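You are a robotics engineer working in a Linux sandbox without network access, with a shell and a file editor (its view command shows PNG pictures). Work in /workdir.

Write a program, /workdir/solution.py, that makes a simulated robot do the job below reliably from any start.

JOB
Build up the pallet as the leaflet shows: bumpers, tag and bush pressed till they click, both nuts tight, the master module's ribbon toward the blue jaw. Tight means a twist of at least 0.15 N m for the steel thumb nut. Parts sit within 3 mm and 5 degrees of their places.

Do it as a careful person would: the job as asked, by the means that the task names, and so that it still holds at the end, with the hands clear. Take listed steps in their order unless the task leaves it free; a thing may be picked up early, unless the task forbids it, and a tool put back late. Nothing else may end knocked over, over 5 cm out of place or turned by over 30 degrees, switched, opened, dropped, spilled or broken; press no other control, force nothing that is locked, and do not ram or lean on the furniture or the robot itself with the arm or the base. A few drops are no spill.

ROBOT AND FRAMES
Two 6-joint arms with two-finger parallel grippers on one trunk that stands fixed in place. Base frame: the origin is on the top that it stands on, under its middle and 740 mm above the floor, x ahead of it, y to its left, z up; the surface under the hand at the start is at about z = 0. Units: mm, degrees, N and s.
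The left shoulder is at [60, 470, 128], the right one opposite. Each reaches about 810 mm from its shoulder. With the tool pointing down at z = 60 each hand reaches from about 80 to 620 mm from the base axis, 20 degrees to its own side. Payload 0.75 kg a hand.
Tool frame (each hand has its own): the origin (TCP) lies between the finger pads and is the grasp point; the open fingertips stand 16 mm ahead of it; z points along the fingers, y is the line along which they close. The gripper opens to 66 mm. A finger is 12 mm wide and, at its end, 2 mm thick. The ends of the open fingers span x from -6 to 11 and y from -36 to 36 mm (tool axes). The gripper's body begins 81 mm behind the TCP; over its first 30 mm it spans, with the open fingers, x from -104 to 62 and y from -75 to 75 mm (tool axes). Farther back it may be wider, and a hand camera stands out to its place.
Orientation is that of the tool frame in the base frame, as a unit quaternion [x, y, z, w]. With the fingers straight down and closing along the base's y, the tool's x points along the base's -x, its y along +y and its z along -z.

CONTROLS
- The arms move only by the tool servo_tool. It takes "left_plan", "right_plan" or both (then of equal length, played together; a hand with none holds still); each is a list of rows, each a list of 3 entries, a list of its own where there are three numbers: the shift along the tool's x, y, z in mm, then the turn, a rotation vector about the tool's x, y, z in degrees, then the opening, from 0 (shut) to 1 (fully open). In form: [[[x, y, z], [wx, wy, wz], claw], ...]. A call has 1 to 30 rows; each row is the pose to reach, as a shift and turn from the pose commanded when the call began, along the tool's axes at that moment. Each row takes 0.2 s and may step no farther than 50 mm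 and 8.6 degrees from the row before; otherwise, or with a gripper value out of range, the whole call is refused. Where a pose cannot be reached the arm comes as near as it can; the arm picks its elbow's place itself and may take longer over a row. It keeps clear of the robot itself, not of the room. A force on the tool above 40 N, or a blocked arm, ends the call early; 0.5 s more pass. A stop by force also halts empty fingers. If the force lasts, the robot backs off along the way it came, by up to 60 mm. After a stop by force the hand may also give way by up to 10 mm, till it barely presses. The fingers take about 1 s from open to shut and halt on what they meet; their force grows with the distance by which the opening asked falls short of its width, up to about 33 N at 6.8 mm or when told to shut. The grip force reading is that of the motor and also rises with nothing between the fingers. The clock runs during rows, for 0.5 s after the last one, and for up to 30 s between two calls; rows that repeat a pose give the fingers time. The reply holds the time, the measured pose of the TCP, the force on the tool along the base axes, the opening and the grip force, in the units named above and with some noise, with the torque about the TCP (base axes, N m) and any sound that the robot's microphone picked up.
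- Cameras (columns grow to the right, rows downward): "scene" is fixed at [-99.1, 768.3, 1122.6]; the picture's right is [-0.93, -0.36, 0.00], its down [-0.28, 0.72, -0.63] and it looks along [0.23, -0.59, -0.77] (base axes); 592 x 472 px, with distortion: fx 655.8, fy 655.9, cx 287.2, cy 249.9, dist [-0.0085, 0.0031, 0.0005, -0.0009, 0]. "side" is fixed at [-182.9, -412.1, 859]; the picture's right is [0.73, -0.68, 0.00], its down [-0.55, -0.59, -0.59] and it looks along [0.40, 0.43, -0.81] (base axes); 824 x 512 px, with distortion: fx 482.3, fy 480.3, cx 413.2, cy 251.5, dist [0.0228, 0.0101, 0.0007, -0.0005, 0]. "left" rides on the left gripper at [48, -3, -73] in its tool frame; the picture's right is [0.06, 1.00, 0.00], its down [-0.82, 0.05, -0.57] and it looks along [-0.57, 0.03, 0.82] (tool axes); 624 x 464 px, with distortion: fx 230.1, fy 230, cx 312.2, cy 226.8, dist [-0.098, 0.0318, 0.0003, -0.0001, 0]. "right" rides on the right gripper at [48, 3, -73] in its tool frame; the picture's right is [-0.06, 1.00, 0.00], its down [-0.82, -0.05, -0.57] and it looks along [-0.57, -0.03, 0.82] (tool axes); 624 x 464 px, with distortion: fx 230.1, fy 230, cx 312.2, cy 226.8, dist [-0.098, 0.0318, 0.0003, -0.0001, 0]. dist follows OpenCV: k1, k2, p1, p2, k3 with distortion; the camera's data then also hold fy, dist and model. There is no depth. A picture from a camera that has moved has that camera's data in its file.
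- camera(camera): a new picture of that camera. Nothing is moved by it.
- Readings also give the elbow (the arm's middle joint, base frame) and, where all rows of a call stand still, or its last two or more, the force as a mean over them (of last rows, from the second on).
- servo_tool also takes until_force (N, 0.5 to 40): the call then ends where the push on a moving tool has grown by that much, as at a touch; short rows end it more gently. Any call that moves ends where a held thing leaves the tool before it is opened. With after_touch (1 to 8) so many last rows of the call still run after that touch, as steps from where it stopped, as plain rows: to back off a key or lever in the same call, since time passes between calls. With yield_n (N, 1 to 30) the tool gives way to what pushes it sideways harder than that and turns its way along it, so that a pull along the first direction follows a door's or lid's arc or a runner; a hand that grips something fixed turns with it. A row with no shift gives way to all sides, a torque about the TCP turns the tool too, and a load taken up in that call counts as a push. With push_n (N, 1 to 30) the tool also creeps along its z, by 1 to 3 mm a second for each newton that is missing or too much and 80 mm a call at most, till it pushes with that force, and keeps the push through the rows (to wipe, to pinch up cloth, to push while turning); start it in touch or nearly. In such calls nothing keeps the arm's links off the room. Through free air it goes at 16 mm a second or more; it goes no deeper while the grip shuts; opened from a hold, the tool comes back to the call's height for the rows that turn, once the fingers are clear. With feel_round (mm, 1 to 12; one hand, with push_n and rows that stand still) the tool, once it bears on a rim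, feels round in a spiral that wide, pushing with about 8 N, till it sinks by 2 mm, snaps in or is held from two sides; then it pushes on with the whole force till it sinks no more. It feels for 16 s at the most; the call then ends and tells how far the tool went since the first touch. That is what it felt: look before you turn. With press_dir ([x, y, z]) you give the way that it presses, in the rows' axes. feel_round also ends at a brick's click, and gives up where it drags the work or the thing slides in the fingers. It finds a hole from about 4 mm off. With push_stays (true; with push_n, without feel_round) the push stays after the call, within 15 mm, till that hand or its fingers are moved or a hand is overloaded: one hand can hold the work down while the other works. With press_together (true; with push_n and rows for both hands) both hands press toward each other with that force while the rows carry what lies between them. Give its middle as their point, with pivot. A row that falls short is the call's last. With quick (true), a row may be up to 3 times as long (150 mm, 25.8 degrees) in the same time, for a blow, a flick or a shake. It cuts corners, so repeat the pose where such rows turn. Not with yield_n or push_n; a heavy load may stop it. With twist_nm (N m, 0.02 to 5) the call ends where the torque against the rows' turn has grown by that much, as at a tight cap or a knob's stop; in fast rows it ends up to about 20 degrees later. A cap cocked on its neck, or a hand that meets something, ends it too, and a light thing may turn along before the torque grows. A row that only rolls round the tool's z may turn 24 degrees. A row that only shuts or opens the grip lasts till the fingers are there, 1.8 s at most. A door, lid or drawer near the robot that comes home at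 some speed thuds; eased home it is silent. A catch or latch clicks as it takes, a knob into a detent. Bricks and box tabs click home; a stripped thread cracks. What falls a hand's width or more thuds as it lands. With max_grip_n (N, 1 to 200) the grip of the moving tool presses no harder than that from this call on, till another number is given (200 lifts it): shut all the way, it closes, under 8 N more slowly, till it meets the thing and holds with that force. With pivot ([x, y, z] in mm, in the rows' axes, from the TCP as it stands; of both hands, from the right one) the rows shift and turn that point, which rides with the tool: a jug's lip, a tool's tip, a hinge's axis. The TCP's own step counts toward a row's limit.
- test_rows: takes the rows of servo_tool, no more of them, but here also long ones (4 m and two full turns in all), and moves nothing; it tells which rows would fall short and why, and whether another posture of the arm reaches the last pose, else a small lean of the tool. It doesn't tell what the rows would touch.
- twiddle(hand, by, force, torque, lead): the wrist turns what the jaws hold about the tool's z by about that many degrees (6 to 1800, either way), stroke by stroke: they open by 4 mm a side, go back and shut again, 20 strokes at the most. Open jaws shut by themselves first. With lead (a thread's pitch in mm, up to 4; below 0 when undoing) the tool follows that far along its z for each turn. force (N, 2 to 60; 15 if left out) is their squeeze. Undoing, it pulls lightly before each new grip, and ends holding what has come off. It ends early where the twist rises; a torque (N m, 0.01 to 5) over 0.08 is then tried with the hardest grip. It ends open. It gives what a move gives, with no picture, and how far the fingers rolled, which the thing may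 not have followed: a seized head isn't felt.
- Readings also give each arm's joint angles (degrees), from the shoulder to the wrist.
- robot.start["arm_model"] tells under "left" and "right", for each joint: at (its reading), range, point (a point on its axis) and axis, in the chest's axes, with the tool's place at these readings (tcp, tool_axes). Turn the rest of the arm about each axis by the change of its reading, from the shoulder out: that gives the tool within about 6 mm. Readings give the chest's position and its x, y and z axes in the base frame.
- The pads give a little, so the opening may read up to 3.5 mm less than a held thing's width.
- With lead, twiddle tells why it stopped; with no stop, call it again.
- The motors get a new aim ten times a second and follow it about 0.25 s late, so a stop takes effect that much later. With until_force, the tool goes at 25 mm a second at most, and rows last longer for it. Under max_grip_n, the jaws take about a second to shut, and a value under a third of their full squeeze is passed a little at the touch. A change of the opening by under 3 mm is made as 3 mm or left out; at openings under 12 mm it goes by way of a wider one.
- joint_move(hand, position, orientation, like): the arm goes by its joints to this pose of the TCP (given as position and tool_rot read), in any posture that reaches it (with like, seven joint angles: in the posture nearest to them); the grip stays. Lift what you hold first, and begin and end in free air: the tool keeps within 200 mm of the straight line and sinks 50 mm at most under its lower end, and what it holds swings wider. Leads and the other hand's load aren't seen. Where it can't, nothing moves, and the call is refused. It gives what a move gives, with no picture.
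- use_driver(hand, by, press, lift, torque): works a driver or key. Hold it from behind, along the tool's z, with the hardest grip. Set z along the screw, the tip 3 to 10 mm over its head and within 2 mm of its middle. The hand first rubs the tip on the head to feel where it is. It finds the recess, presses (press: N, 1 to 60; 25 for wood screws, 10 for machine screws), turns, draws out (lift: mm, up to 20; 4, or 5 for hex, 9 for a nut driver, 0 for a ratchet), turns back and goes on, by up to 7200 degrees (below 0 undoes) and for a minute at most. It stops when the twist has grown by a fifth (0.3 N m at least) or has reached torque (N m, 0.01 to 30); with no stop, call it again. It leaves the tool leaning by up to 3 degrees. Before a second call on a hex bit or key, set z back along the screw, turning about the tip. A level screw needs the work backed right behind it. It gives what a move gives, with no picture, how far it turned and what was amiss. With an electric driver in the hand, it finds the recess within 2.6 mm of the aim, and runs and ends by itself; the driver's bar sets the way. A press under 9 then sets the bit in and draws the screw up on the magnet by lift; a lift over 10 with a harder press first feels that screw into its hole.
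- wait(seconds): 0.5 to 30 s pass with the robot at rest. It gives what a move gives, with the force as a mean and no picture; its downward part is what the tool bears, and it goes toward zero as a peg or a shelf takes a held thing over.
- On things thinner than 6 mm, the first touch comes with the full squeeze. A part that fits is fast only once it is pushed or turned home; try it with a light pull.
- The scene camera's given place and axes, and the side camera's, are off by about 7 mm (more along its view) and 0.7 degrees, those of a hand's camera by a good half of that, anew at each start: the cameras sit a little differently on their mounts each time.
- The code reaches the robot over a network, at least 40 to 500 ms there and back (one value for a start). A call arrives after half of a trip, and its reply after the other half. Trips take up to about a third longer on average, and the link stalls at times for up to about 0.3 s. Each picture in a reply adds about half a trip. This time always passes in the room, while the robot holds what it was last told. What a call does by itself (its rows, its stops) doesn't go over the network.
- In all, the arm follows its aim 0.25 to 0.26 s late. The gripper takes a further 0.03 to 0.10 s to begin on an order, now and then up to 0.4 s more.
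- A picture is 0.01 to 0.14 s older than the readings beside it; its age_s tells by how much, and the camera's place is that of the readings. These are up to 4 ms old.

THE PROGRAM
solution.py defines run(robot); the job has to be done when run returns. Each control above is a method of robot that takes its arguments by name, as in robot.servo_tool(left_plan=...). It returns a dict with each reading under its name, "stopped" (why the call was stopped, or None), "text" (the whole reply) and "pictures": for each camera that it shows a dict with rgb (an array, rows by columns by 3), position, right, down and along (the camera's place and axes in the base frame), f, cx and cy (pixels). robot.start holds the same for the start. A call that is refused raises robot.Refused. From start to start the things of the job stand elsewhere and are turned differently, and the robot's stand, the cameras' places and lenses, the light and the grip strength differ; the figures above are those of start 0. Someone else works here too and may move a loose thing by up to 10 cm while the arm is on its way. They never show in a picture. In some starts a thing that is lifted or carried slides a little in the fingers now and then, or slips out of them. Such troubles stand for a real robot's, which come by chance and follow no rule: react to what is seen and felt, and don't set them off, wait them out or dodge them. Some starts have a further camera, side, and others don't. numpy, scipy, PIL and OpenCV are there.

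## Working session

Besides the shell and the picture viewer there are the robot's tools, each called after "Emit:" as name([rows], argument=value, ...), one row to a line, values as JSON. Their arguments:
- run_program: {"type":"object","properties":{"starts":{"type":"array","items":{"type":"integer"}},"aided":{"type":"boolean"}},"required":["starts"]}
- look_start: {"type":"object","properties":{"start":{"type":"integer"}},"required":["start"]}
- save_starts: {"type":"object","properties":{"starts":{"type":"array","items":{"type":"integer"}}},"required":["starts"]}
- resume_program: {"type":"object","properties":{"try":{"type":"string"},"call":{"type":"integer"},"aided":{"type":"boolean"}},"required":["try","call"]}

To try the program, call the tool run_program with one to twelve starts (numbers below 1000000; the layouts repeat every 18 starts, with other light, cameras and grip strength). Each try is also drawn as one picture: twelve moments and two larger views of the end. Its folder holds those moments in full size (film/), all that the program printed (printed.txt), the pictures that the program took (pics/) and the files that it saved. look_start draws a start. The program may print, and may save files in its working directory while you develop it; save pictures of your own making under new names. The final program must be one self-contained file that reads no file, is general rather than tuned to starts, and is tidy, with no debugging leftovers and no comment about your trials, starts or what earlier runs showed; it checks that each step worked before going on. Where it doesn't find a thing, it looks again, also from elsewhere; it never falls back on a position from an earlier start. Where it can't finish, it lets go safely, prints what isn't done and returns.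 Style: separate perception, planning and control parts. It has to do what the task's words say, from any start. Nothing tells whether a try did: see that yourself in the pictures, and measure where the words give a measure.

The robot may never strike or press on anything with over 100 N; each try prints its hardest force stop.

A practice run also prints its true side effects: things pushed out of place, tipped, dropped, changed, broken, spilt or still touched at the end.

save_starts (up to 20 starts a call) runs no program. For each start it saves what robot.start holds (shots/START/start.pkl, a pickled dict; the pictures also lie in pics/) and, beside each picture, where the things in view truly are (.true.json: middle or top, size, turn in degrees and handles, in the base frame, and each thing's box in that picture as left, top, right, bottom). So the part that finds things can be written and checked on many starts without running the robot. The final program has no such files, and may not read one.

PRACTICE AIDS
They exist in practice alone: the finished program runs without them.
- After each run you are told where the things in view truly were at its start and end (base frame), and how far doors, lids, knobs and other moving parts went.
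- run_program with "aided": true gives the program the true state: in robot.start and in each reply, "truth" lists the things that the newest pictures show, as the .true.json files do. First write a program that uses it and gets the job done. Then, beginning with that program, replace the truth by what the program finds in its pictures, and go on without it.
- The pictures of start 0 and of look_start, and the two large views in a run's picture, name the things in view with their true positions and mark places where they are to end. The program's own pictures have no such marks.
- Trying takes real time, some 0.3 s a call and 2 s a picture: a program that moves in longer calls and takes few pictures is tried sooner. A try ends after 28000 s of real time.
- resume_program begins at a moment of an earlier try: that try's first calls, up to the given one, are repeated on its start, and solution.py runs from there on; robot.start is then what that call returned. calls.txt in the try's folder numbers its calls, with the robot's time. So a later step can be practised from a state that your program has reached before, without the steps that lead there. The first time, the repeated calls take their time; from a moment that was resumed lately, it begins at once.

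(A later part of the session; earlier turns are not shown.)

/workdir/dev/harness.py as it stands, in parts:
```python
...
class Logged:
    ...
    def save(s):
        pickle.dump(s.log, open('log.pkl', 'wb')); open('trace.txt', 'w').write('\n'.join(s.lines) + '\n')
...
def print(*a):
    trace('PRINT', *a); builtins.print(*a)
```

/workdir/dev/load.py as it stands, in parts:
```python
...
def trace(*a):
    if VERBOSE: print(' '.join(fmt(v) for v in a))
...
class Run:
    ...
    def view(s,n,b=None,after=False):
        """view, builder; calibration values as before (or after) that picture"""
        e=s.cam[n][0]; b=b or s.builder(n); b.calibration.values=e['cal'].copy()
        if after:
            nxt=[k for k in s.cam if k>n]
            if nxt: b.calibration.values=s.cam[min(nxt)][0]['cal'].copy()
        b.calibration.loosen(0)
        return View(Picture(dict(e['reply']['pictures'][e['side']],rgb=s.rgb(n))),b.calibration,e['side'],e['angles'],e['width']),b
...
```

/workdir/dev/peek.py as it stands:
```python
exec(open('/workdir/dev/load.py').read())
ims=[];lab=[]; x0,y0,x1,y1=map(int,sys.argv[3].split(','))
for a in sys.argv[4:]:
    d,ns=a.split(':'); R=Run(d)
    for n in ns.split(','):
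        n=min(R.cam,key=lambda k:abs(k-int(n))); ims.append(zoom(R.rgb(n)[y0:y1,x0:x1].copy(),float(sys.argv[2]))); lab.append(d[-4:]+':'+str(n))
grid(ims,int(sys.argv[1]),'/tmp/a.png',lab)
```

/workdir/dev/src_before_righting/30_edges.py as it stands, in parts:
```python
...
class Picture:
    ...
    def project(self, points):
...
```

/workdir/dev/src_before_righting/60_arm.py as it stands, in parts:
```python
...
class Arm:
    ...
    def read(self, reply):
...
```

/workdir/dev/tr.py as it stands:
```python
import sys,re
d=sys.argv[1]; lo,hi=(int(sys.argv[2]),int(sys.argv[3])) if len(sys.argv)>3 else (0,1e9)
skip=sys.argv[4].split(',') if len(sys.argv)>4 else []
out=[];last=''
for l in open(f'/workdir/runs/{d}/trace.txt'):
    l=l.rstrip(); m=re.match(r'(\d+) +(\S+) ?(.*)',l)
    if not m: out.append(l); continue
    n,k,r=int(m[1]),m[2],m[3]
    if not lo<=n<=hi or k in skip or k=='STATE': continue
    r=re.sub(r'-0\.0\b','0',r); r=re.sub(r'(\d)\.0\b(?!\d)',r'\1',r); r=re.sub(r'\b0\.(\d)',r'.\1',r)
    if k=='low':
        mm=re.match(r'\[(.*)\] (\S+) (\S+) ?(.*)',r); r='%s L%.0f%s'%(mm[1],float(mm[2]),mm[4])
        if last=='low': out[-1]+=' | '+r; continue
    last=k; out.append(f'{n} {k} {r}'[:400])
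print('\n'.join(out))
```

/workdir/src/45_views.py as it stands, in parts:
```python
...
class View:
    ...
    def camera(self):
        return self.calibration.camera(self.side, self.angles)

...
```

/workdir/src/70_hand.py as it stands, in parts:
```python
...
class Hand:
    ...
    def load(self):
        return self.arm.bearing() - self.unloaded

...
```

View /tmp/a.png

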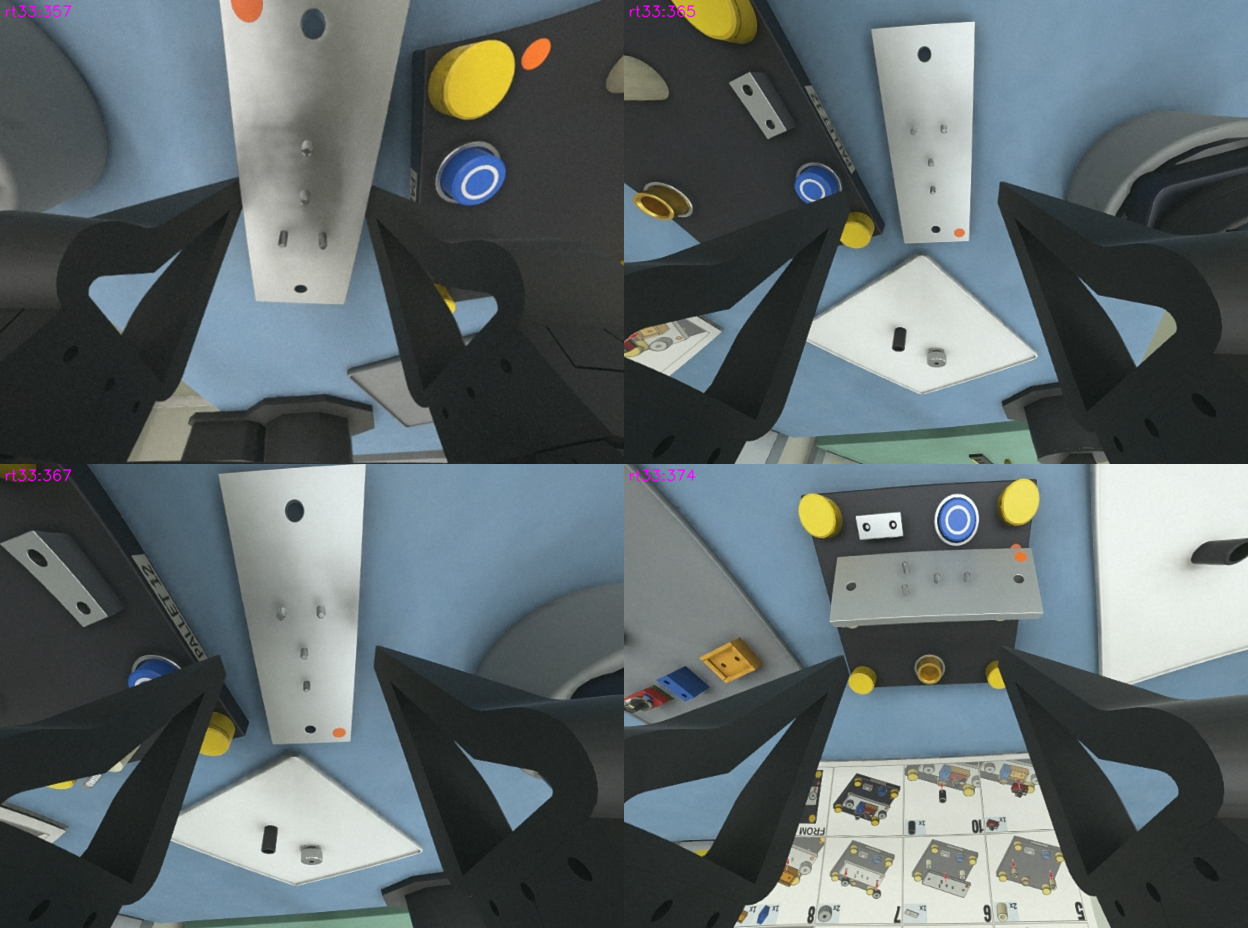

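```bash
cd /workdir && for f in $(grep -l "slipped" runs/*/printed.txt); do d=$(dirname $f); grep -c exp_ $d/solution.py >/dev/null; n=$(grep "slipped" $d/trace.txt | head -3 | cut -d' ' -f1 | tr '\n' ' '); for k in $n; do c=$(grep " closed " $d/trace.txt | awk -v k=$k '$1<=k' | tail -1| cut -c1-60); echo "$(basename $d) slip@$k  [$c] $(grep "^$k " $d/trace.txt | grep -v STATE | grep -v ===== | cut -c1-110 | tr '\n' ' ')"; done; done
```

```text
019_start0 slip@416  [415 closed 24.20 [-0.6 2.1 -0.1 -0.2 0.2 0.4]] 416 REPLY servo_tool {'stopped': 'stopped in row 5 (right hand): the held thing left the tool; the commanded p 416 PRINT Trying again: the steel thumb nut slipped out of the fingers 
024_start12 slip@392  [391 closed 24.80 [0.1 -0.1 0.3 -0.1 -0.1 0.2]] 392 REPLY servo_tool {'stopped': 'stopped in row 5 (right hand): the held thing left the tool; the commanded p 392 PRINT Trying again: the steel thumb nut slipped out of the fingers 
024_start16 slip@364  [363 closed 53.40 [0.5 0.2 0.6 -0.1 -0.2 -0.1]] 364 REPLY servo_tool {'stopped': 'stopped in row 5 (left hand): the held thing left the tool; the commanded po 364 PRINT Trying again: the nest plate slipped out of the fingers 
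026_start20 slip@519  [517 closed 24.60 [-1.3 0.9 3.0 -0.4 -0.1 -0.0]] 519 REPLY servo_tool {'stopped': 'stopped in row 11 (right hand): the held thing left the tool; the commanded  519 PRINT Trying again: the steel thumb nut slipped out of the fingers 
026_start27 slip@336  [335 closed 53.50 [0.1 -0.4 1.0 0.4 -0.2 -0.1]] 336 REPLY servo_tool {'stopped': 'stopped in row 5 (left hand): the held thing left the tool; the commanded po 336 PRINT Trying again: the nest plate slipped out of the fingers 
028_start29 slip@48  [46 closed 24.30 [-0.2 -0.6 0.3 -0.2 0.0 0.3]] 48 REPLY servo_tool {'stopped': 'stopped in row 1 (right hand): the held thing left the tool; the commanded po 48 PRINT SETBACK the steel thumb nut slipped out of the fingers 
031_start22 slip@440  [436 closed 24.60 [0.2 0.3 0.7 0.4 -0.1 -0.1]] 440 PRINT Trying again: the steel thumb nut slipped out of the fingers 
031_start25 slip@410  [406 closed 24.80 [-0.9 0.5 0.1 0.1 -0.0 -0.1]] 410 PRINT Trying again: the steel thumb nut slipped out of the fingers 
031_start29 slip@520  [516 closed 24.70 [0.3 -0.0 -0.2 0.1 0.1 0.3]] 520 PRINT Trying again: the steel thumb nut slipped out of the fingers 
031_start30 slip@381  [377 closed 24.80 [-0.8 -1.0 0.7 -0.0 -0.1 -0.3]] 381 PRINT Trying again: the steel thumb nut slipped out of the fingers 
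031_start31 slip@393  [389 closed 24.30 [0.1 -1.1 2.0 0.2 -0.2 -0.4]] 393 PRINT Trying again: the steel thumb nut slipped out of the fingers 
031_start33 slip@372  [370 closed 53.30 [1.4 0.6 2.0 0.1 0.3 -0.3]] 372 REPLY servo_tool {'stopped': 'stopped in row 7 (right hand): the held thing left the tool; the commanded p 372 PRINT Trying again: the nest plate slipped out of the fingers 
031_start34 slip@427  [423 closed 25.00 [0.5 0.6 -0.0 -0.2 -0.1 0.1]] 427 PRINT Trying again: the steel thumb nut slipped out of the fingers 
```

```bash
cd /workdir && cat dev/exp_drop.py; python3 dev/tr.py 031_start31 380 700 low,centre,press,still,found,bores | cut -c1-200 | head -50
```

```text
# full job, but the first nut that is carried to a seat is let fall on the way (at the chosen moment)
_insert=Hand.insert; DROPPED=[]
def insert(self,step,seat_turn):
    if step.kind is NUT and not DROPPED:
        DROPPED.append(1); k=int(ROBOT.start['left_position'][0]*10)%3; o=self.held.origin[:3,3]; s=self.workplace.seat(step)[:3,3]
        share,height,tilt=((0,25,30),(0.15,45,40),(0.85,75,30))[k]; p=o+share*(s-o); print('DROP',k)
        T=self.arm.tool; yaw=yaw_of(T@DOWN); self.go(raised(T,60))
        self.go(hand_pose((p[0],p[1],height+25),yaw)@pose(rotation=turn((0,-tilt,0))))
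        self.arm.set_opening(45); self.arm.set_opening(0); self.checked(True)
    _insert(self,step,seat_turn)
Hand.insert=insert
380 at seat ((.94 255 [-.4 .1 .1 .4 0 -.1]) (.94 254 [-.4 .1 .1 .4 0 -.1]))
380 TRUTH [2.9 -.3] (34.00 51.00) 0 -90.00
380 ===== right steel thumb nut at (58, 0) [150.2 -250.8 -.2] 12.61
383 again steel thumb nut .71 83 [.2 .6 3.2 .1 .5 0]
385 again steel thumb nut .51 116 [.1 .3 .7 -1 .8 0]
389 closed 24.30 [.1 -1.1 2 .2 -.2 -.4]
389 PRINT DROP 2
393 PRINT Trying again: the steel thumb nut slipped out of the fingers
395 identify [245.1 -89.9 3] 90.47 168.41 (70) (.40) 7.24
395 identify [205 -63.7 42] 93.25 -91.17 (100) (.60) 29.80
403 identify [246.2 -86.6 3] 39.65 119.56 (50) (.45) 7.63
410 identify [125.5 345.7 3] 88.28 -167.70 (68) (.55) 17.09
412 identify [143 247.3 3] 88.19 -167.85 (73) (.52) 16.35
418 identify [257.7 222.5 3] 90.01 59.75 (37) (.62) 11.99
426 identify [369.1 168.5 3] 89.19 -76.99 (65) (.57) 17.83
428 identify [263.5 218.5 3] 39.99 2.21 (45) (.41) 4.83
428 identify [289.6 65.3 14] .99 -.00 (29) (.69) 11.27
430 identify [183 139.6 3] 92.72 -167.27 (78) (.51) 16.70
442 identify [151.5 444.5 3] 91.19 -.24 (78) (.51) 16.10
442 identify [151.4 494 3] 91.14 .46 (77) (.52) 17.23
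444 identify [154.8 417.3 3] 92.03 135.98 (75) (.44) 10.59
446 identify [245.5 -88 3] 90.27 169.81 (40) (.62) 12.72
453 identify [242.5 -87.9 3] .33 .00 (69 62 69) (.48 .30 .43) 7.13
456 identify [247.3 -88.4 3] 89.50 42.64 (57) (.48) 10.39
456 identify [166.2 27.1 14] 39.55 -116.65 (63) (.64) 21.55
458 identify [166 26.5 14] 39.58 -119.23 (59) (.67) 21.85
461 identify [260.2 -117.3 3] 91.43 1.94 (78) (.49) 15.10
469 identify [243.3 -94.4 3] 39.73 -49.46 (53) (.43) 6.74
469 identify [240.1 -85.4 3] 39.91 -17.89 (55) (.42) 6.38
471 identify [240.3 -97.8 3] 89.23 93.29 (64) (.44) 8.79
473 identify [256.7 -328.1 3] 87.83 -179.71 (76) (.53) 17.75
485 identify [258.5 -334.1 3] 91.89 -.71 (67) (.52) 14.90
487 identify [153.1 -440.8 3] 91.49 .12 (78) (.53) 17.66
487 identify [153 -492 3] 91.44 -.52 (77) (.52) 16.90
489 identify [152.6 -436 3] 89.30 -.51 (76) (.49) 14.41
489 identify [105.8 -496.2 3] 89.49 -41.91 (63) (.48) 11.12
492 identify [257.3 224.8 3] 39.73 -36.05 (16) (.60) 4.84
496 identify [124.1 338.3 3] 93.40 12.29 (85) (.51) 17.50
496 identify [144.8 245.1 3] 93.54 12.41 (94) (.50) 19.13
500 identify [253.8 142.2 3] 88.99 -77.64 (75) (.53) 17.54
506 identify [183 138.6 3] 92.24 -167.21 (96) (.52) 21.39
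506 identify [247.3 125.9 3] 91.14 102.48 (89) (.52) 19.58
506 identify [307.7 154.7 3] 89.07 -77.40 (68) (.47) 11.41
512 identify [284.6 68.5 14] 1.45 .00 (36) (.63) 11.71
514 identify [198.2 115.7 3] 92.02 102.60 (87) (.56) 22.32
520 identify [185 133.1 3] 92.61 -166.94 (95 89 75) (.52 .26 .22) 3.60
520 identify [300.3 142.7 3] 91.79 102.88 (73) (.52) 16.13
526 identify [271 224.6 3] 90.19 136.19 (44) (.65) 15.59
530 identify [152.6 442.8 3] 93.43 -.50 (97) (.49) 18.87
530 identify [152.5 491.6 3] 93.03 .03 (91) (.46) 14.56
```

```bash
cd /workdir && cat > /tmp/q.py <<'E'
exec(open('/workdir/dev/load.py').read())
R=Run('031_start31')
for n in (395,453):
    if n in R.cam:
        for t in R.cam[n][0]['reply']['truth']:
            if 'nut' in t['name'] or 'pallet' in t['name'] or 'tray' in t['name']: print(n,{k:v for k,v in t.items() if k not in('boxes','handles')})
print([k for k in R.cam if 393<k<456])
E
OMP_NUM_THREADS=1 python3 /tmp/q.py; python3 dev/peek.py 2 1 0,0,624,464 031_start31:395,449,451,453
```

```text
395 {'name': 'steel thumb nut', 'centre': [253.0, 287.0, 12.0], 'size': [26.0, 26.0, 15.0], 'yaw': -77.0, 'tilt': 0, 'foot_top_z': [4.0, 19.0]}
395 {'name': 'steel thumb nut', 'centre': [245.0, -90.0, 14.0], 'size': [26.0, 26.0, 15.0], 'yaw': -17.0, 'tilt': 122, 'foot_top_z': [-4.0, 33.0]}
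453 {'name': 'steel thumb nut', 'centre': [253.0, 287.0, 12.0], 'size': [26.0, 26.0, 15.0], 'yaw': -77.0, 'tilt': 0, 'foot_top_z': [4.0, 19.0]}
453 {'name': 'steel thumb nut', 'centre': [245.0, -90.0, 14.0], 'size': [26.0, 26.0, 15.0], 'yaw': -17.0, 'tilt': 122, 'foot_top_z': [-4.0, 33.0]}
[395, 397, 399, 401, 403, 406, 408, 410, 412, 414, 416, 418, 420, 422, 424, 426, 428, 430, 432, 434, 436, 438, 440, 442, 444, 446, 449, 451, 453]
```

View /tmp/a.png

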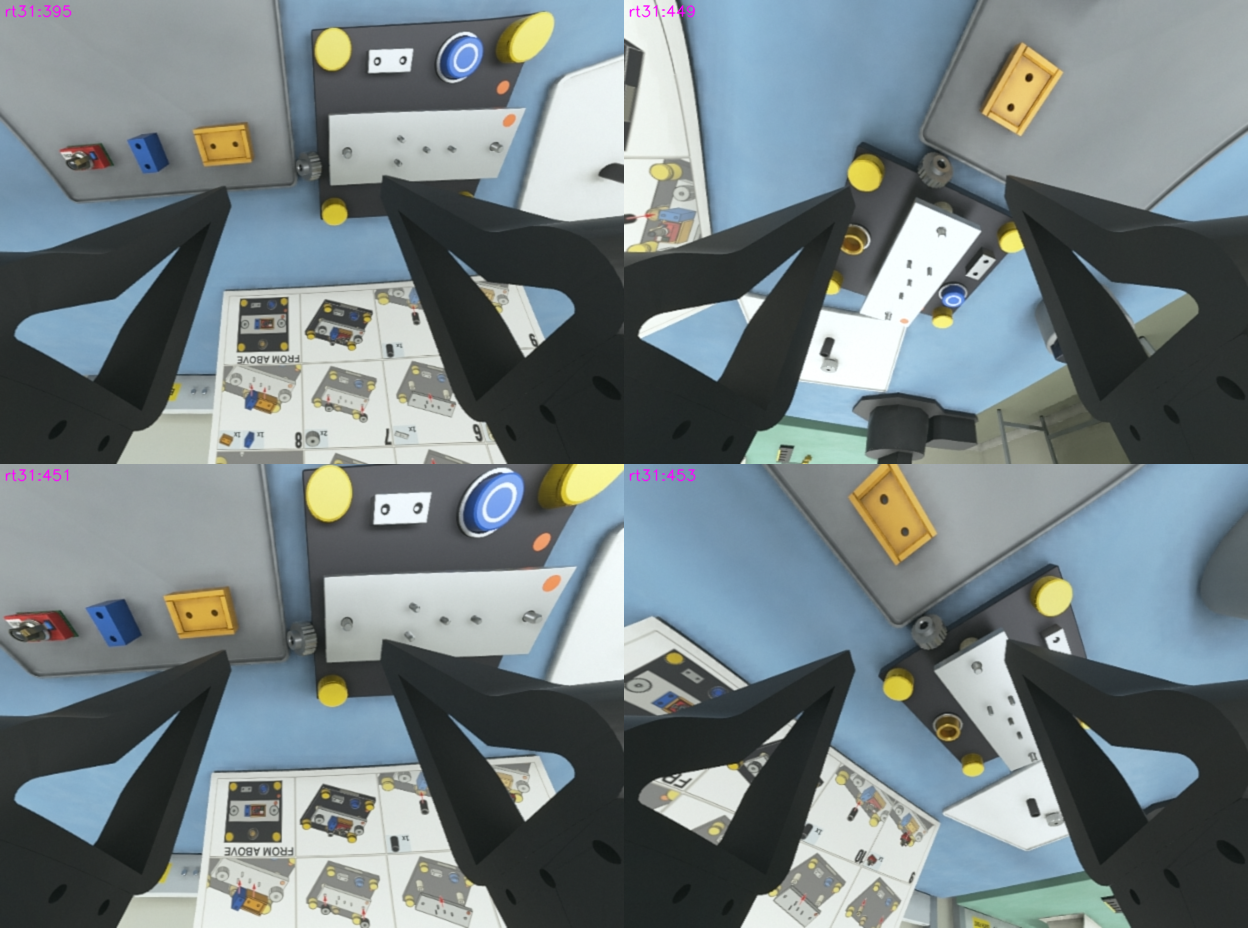

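```bash
cd /workdir && cat > /tmp/q.py <<'E'
import glob,re,numpy as np
hs=[];cl=[]
for f in sorted(glob.glob('/workdir/runs/0[23]*/trace.txt')):
    L=[l.rstrip() for l in open(f)]; relay=False; closed=False; last=None
    for l in L:
        if '=====' in l:
            if relay and closed and last: hs.append((last-15,f.split('/')[-2],l.split()[0]))
            relay='relay' in l; closed=False; last=None
        if ' closed ' in l: closed=True; last=None
        m=re.match(r'\d+ +low \[(\S+) (\S+) (\S+)',l)
        if m and closed: last=float(m[3])
h=np.array([x[0] for x in hs]); print(len(h),np.percentile(h,[0,5,25,50,75,90,95,100]).round(1)); print(sorted(hs)[-12:])
E
python3 /tmp/q.py; grep -c relay runs/02[456]*/trace.txt | cut -d: -f2 | tr '\n' ' '; python3 - <<'E'
from PIL import Image
a=Image.open('/workdir/start0/pics/000_scene.png'); print(a.size)
E
ls runs/031_start28/film; python3 dev/peek.py 2 1 0,0,624,464 031_start28:333,337
```

```text
70 [-2.3 -1.2 -0.5  0.   0.6  1.2  1.6 11. ]
[(1.1000000000000014, '024_start24', '140'), (1.1999999999999993, '024_start15', '107'), (1.1999999999999993, '024_start15', '390'), (1.1999999999999993, '024_start24', '735'), (1.1999999999999993, '026_start32', '152'), (1.1999999999999993, '026_start32', '685'), (1.3999999999999986, '024_start15', '155'), (1.5, '026_start32', '634'), (1.6000000000000014, '024_start13', '156'), (1.8000000000000007, '022_start8', '695'), (2.1000000000000014, '026_start32', '738'), (11.0, '031_start33', '362')]
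5 0 1 2 4 2 4 5 0 0 5 2 1 0 7 0 6 (592, 472)
00_0s.png
01_30s.png
02_53s.png
03_86s.png
04_115s.png
05_143s.png
06_172s.png
07_220s.png
08_276s.png
09_342s.png
10_423s.png
11_519s.png
```

View /tmp/a.png

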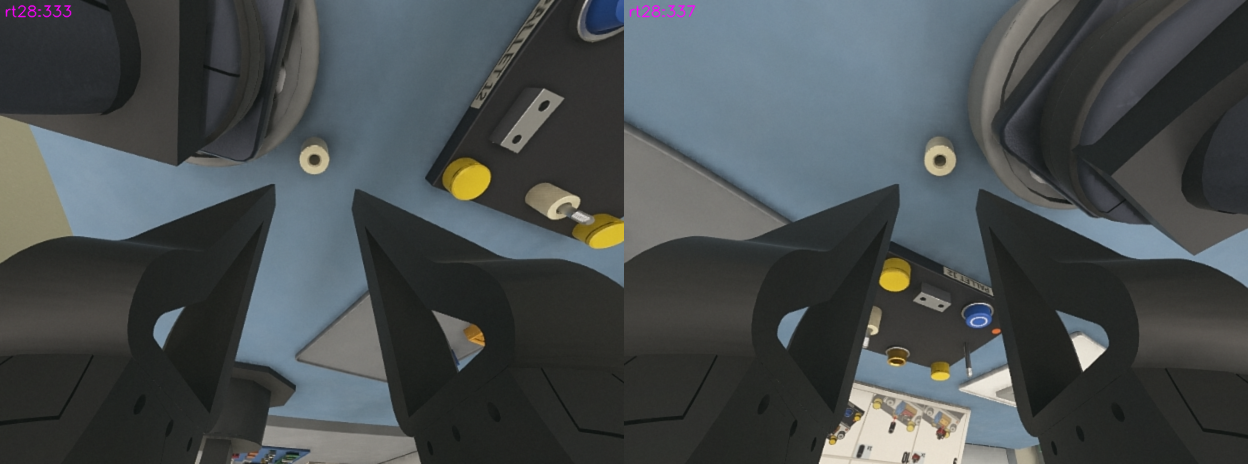

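```bash
cd /workdir && sed -n '/^class Picture/,/^class /p' src/30_edges* src/10_geometry* | head -60; sed -n '/^class Shape/,/^class Chain/p' src/10_geometry* | grep -n "def \|class " ; grep -n -A22 "^def clearance" src/*
```

```text
class Picture:
    """A picture with its lens. Camera axes: x to the right, y down, z along the view."""

    def __init__(self, data):
        self.rgb = np.asarray(data["rgb"])[:, :, :3]
        self.smooth = cv2.GaussianBlur(self.rgb.astype(np.float32), (0, 0), 0.6)
        self.height, self.width = self.rgb.shape[:2]
        self.focal = np.array([data["f"], data.get("fy", data["f"])], float)
        self.centre = np.array([data["cx"], data["cy"]], float)
        self.dist = np.array(data.get("dist", np.zeros(5)), float)
        axes = np.array([data["right"], data["down"], data["along"]], float).T
        self.given = pose(data["position"], Rotation.from_matrix(axes).as_matrix())
        self.edges = edge_field(self.smooth, 0.7)

    def project(self, points):
        depth = np.maximum(points[:, 2], 1e-3)
        x, y = points[:, 0] / depth, points[:, 1] / depth
        k1, k2, p1, p2, k3 = self.dist
        r2 = x * x + y * y
        gain = 1 + np.minimum(r2, 4) * (k1 + np.minimum(r2, 4) * (k2 + np.minimum(r2, 4) * k3))
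        return np.c_[x * gain + 2 * p1 * x * y + p2 * (r2 + 2 * x * x),
                     y * gain + p1 * (r2 + 2 * y * y) + 2 * p2 * x * y] * self.focal + self.centre

    def inside(self, pixels, border=3):
        return ((pixels > border) & (pixels < (self.width - 1 - border,
                                               self.height - 1 - border))).all(1)

    def rays(self, pixels):
        lens = np.array([[self.focal[0], 0, self.centre[0]], [0, self.focal[1], self.centre[1]],
                         [0, 0, 1]])
        pixels = np.asarray(pixels, float).reshape(-1, 1, 2)
        criteria = (cv2.TERM_CRITERIA_COUNT, 30, 0)
        flat = cv2.undistortPointsIter(pixels, lens, self.dist, None, None, criteria)[:, 0]
        return np.c_[flat, np.ones(len(flat))]

    def colours(self, pixels):
        """The colours at a 2-D array of pixel places."""
        return cv2.remap(self.smooth, pixels.astype(np.float32), None, cv2.INTER_CUBIC,
                         borderMode=cv2.BORDER_REPLICATE)


class Outline:
1:class Shape:
5:    def __init__(self, contrast=9.0):
10:    def line(self, a, b):
14:    def circle(self, x, y, z, radius):
18:    def rectangle(self, x, y, z, length, width):
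25:    def hull(self, points):
29:    def drum(self, x, y, bottom, top, radius, edges="top side foot"):
39:    def block(self, x, y, bottom, top, length, width, edges="top side foot"):
51:    def add(self, other, placed):
53:        def moved(x, y):
63:    def edge_points(self, eye, pitch):
90:    def hides(self, points, eye, margin):
113:    def clearance(self, points):
125:def clearance(points, things, within=320):
133:class Chain:
src/10_geometry.py:214:def clearance(points, things, within=320):
src/10_geometry.py-215-    """About how far the nearest point lies outside the (shape, pose) pairs round about."""
src/10_geometry.py-216-    points = np.asarray(points, float)
src/10_geometry.py-217-    middle = points.mean(0)
src/10_geometry.py-218-    return min([shape.clearance(carry(inverse(placed), points)).min() for shape, placed in things
src/10_geometry.py-219-                if norm((placed[:3, 3] - middle)[:2]) < within] + [99.0])
src/10_geometry.py-220-
src/10_geometry.py-221-
src/10_geometry.py-222-class Chain:
src/10_geometry.py-223-    """The six moving joints of an arm."""
src/10_geometry.py-224-
src/10_geometry.py-225-    JOINTS = [0, 1, 3, 4, 5, 6]
src/10_geometry.py-226-    REACH = 599.0       # from the shoulder to the wrist, with the elbow still a little bent
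src/10_geometry.py-227-
src/10_geometry.py-228-    def __init__(self, model, chest):
src/10_geometry.py-229-        self.rest = np.array(model["at"], float)[self.JOINTS]
src/10_geometry.py-230-        self.limits = np.array(model["range"], float)[self.JOINTS]
src/10_geometry.py-231-        self.points = np.array(model["point"], float)[self.JOINTS] + chest
src/10_geometry.py-232-        axes = np.array(model["axis"], float)[self.JOINTS]
src/10_geometry.py-233-        self.axes = axes / np.linalg.norm(axes, axis=1, keepdims=True)
src/10_geometry.py-234-        self.tool = pose(np.array(model["tcp"]) + chest,
src/10_geometry.py-235-                         Rotation.from_matrix(np.array(model["tool_axes"]).T).as_matrix())
src/10_geometry.py-236-        self.shoulder = self.points[1]
```

```bash
cd /workdir && cat > /tmp/q.py <<'E'
exec(open('/workdir/dev/load.py').read())
R=Run('031_start28')
def ray(v,px):
    p=v.picture
    # invert projection numerically
    from scipy.optimize import least_squares
    r=least_squares(lambda a:p.project(np.array([[a[0],a[1],1.0]]))[0]-px,[(px[0]-312)/230,(px[1]-227)/230]).x
    return v.camera[:3,3], v.camera[:3,:3]@np.array([r[0],r[1],1])
for n,pxs in ((333,[(178,165),(200,145),(203,0),(178,0),(140,50),(60,122),(318,40),(290,130),(225,162)]),(337,[(456,150),(571,253),(490,30),(345,100),(400,195),(378,108),(455,207),(555,160)])):
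    v,b=R.view(n); print(n,v.camera[:3,3])
    for px in pxs:
        o,d=ray(v,np.array(px,float)); print(px,[ (z,(o+d*(z-o[2])/d[2])[:2].round().tolist()) for z in (0,20,40,60,80,100,120)])
E
OMP_NUM_THREADS=1 python3 /tmp/q.py; python3 - <<'E'
from PIL import Image
a=Image.open('/workdir/start0/pics/000_scene.png'); b=Image.open('/workdir/start0/pics/000_side.png')
c=Image.new('RGB',(1416,512)); c.paste(a,(0,0)); c.paste(b,(592,0)); c.save('/tmp/b.png')
E
```

```text
333 [ 51.68   8.95 155.4 ]
(178, 165) [(0, [-22.0, -75.0]), (20, [-12.0, -64.0]), (40, [-3.0, -54.0]), (60, [7.0, -43.0]), (80, [16.0, -32.0]), (100, [26.0, -21.0]), (120, [35.0, -10.0])]
(200, 145) [(0, [-7.0, -56.0]), (20, [1.0, -47.0]), (40, [8.0, -39.0]), (60, [16.0, -31.0]), (80, [23.0, -22.0]), (100, [31.0, -14.0]), (120, [38.0, -6.0])]
(203, 0) [(0, [-11.0, 21.0]), (20, [-3.0, 19.0]), (40, [5.0, 18.0]), (60, [13.0, 16.0]), (80, [21.0, 15.0]), (100, [29.0, 13.0]), (120, [37.0, 12.0])]
(178, 0) [(0, [-23.0, 17.0]), (20, [-14.0, 16.0]), (40, [-4.0, 15.0]), (60, [6.0, 14.0]), (80, [15.0, 13.0]), (100, [25.0, 12.0]), (120, [35.0, 11.0])]
(140, 50) [(0, [-44.0, -11.0]), (20, [-32.0, -9.0]), (40, [-19.0, -6.0]), (60, [-7.0, -3.0]), (80, [5.0, -1.0]), (100, [18.0, 2.0]), (120, [30.0, 4.0])]
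(60, 122) [(0, [-99.0, -69.0]), (20, [-79.0, -59.0]), (40, [-60.0, -49.0]), (60, [-41.0, -39.0]), (80, [-21.0, -29.0]), (100, [-2.0, -19.0]), (120, [17.0, -9.0])]
(318, 40) [(0, [50.0, 24.0]), (20, [50.0, 22.0]), (40, [50.0, 20.0]), (60, [51.0, 18.0]), (80, [51.0, 16.0]), (100, [51.0, 14.0]), (120, [51.0, 12.0])]
(290, 130) [(0, [49.0, -27.0]), (20, [49.0, -23.0]), (40, [50.0, -18.0]), (60, [50.0, -13.0]), (80, [50.0, -9.0]), (100, [51.0, -4.0]), (120, [51.0, 1.0])]
(225, 162) [(0, [11.0, -62.0]), (20, [16.0, -53.0]), (40, [22.0, -44.0]), (60, [27.0, -35.0]), (80, [32.0, -26.0]), (100, [37.0, -17.0]), (120, [42.0, -7.0])]
337 [ 32.01 -61.86 147.28]
(456, 150) [(0, [15.0, 42.0]), (20, [17.0, 28.0]), (40, [19.0, 14.0]), (60, [22.0, -0.0]), (80, [24.0, -14.0]), (100, [26.0, -28.0]), (120, [29.0, -43.0])]
(571, 253) [(0, [10.0, 219.0]), (20, [13.0, 181.0]), (40, [16.0, 143.0]), (60, [19.0, 105.0]), (80, [22.0, 66.0]), (100, [25.0, 28.0]), (120, [28.0, -10.0])]
(490, 30) [(0, [-35.0, 5.0]), (20, [-26.0, -4.0]), (40, [-17.0, -13.0]), (60, [-8.0, -22.0]), (80, [1.0, -31.0]), (100, [11.0, -40.0]), (120, [20.0, -49.0])]
(345, 100) [(0, [34.0, -37.0]), (20, [34.0, -40.0]), (40, [33.0, -43.0]), (60, [33.0, -47.0]), (80, [33.0, -50.0]), (100, [33.0, -54.0]), (120, [32.0, -57.0])]
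(400, 195) [(0, [60.0, 35.0]), (20, [56.0, 22.0]), (40, [53.0, 9.0]), (60, [49.0, -4.0]), (80, [45.0, -18.0]), (100, [41.0, -31.0]), (120, [37.0, -44.0])]
(378, 108) [(0, [26.0, -18.0]), (20, [27.0, -24.0]), (40, [28.0, -30.0]), (60, [28.0, -36.0]), (80, [29.0, -42.0]), (100, [30.0, -48.0]), (120, [31.0, -54.0])]
(455, 207) [(0, [43.0, 79.0]), (20, [41.0, 60.0]), (40, [40.0, 41.0]), (60, [39.0, 22.0]), (80, [37.0, 3.0]), (100, [36.0, -17.0]), (120, [34.0, -36.0])]
(555, 160) [(0, [-22.0, 108.0]), (20, [-15.0, 85.0]), (40, [-8.0, 62.0]), (60, [-0.0, 39.0]), (80, [7.0, 16.0]), (100, [15.0, -7.0]), (120, [22.0, -30.0])]
```

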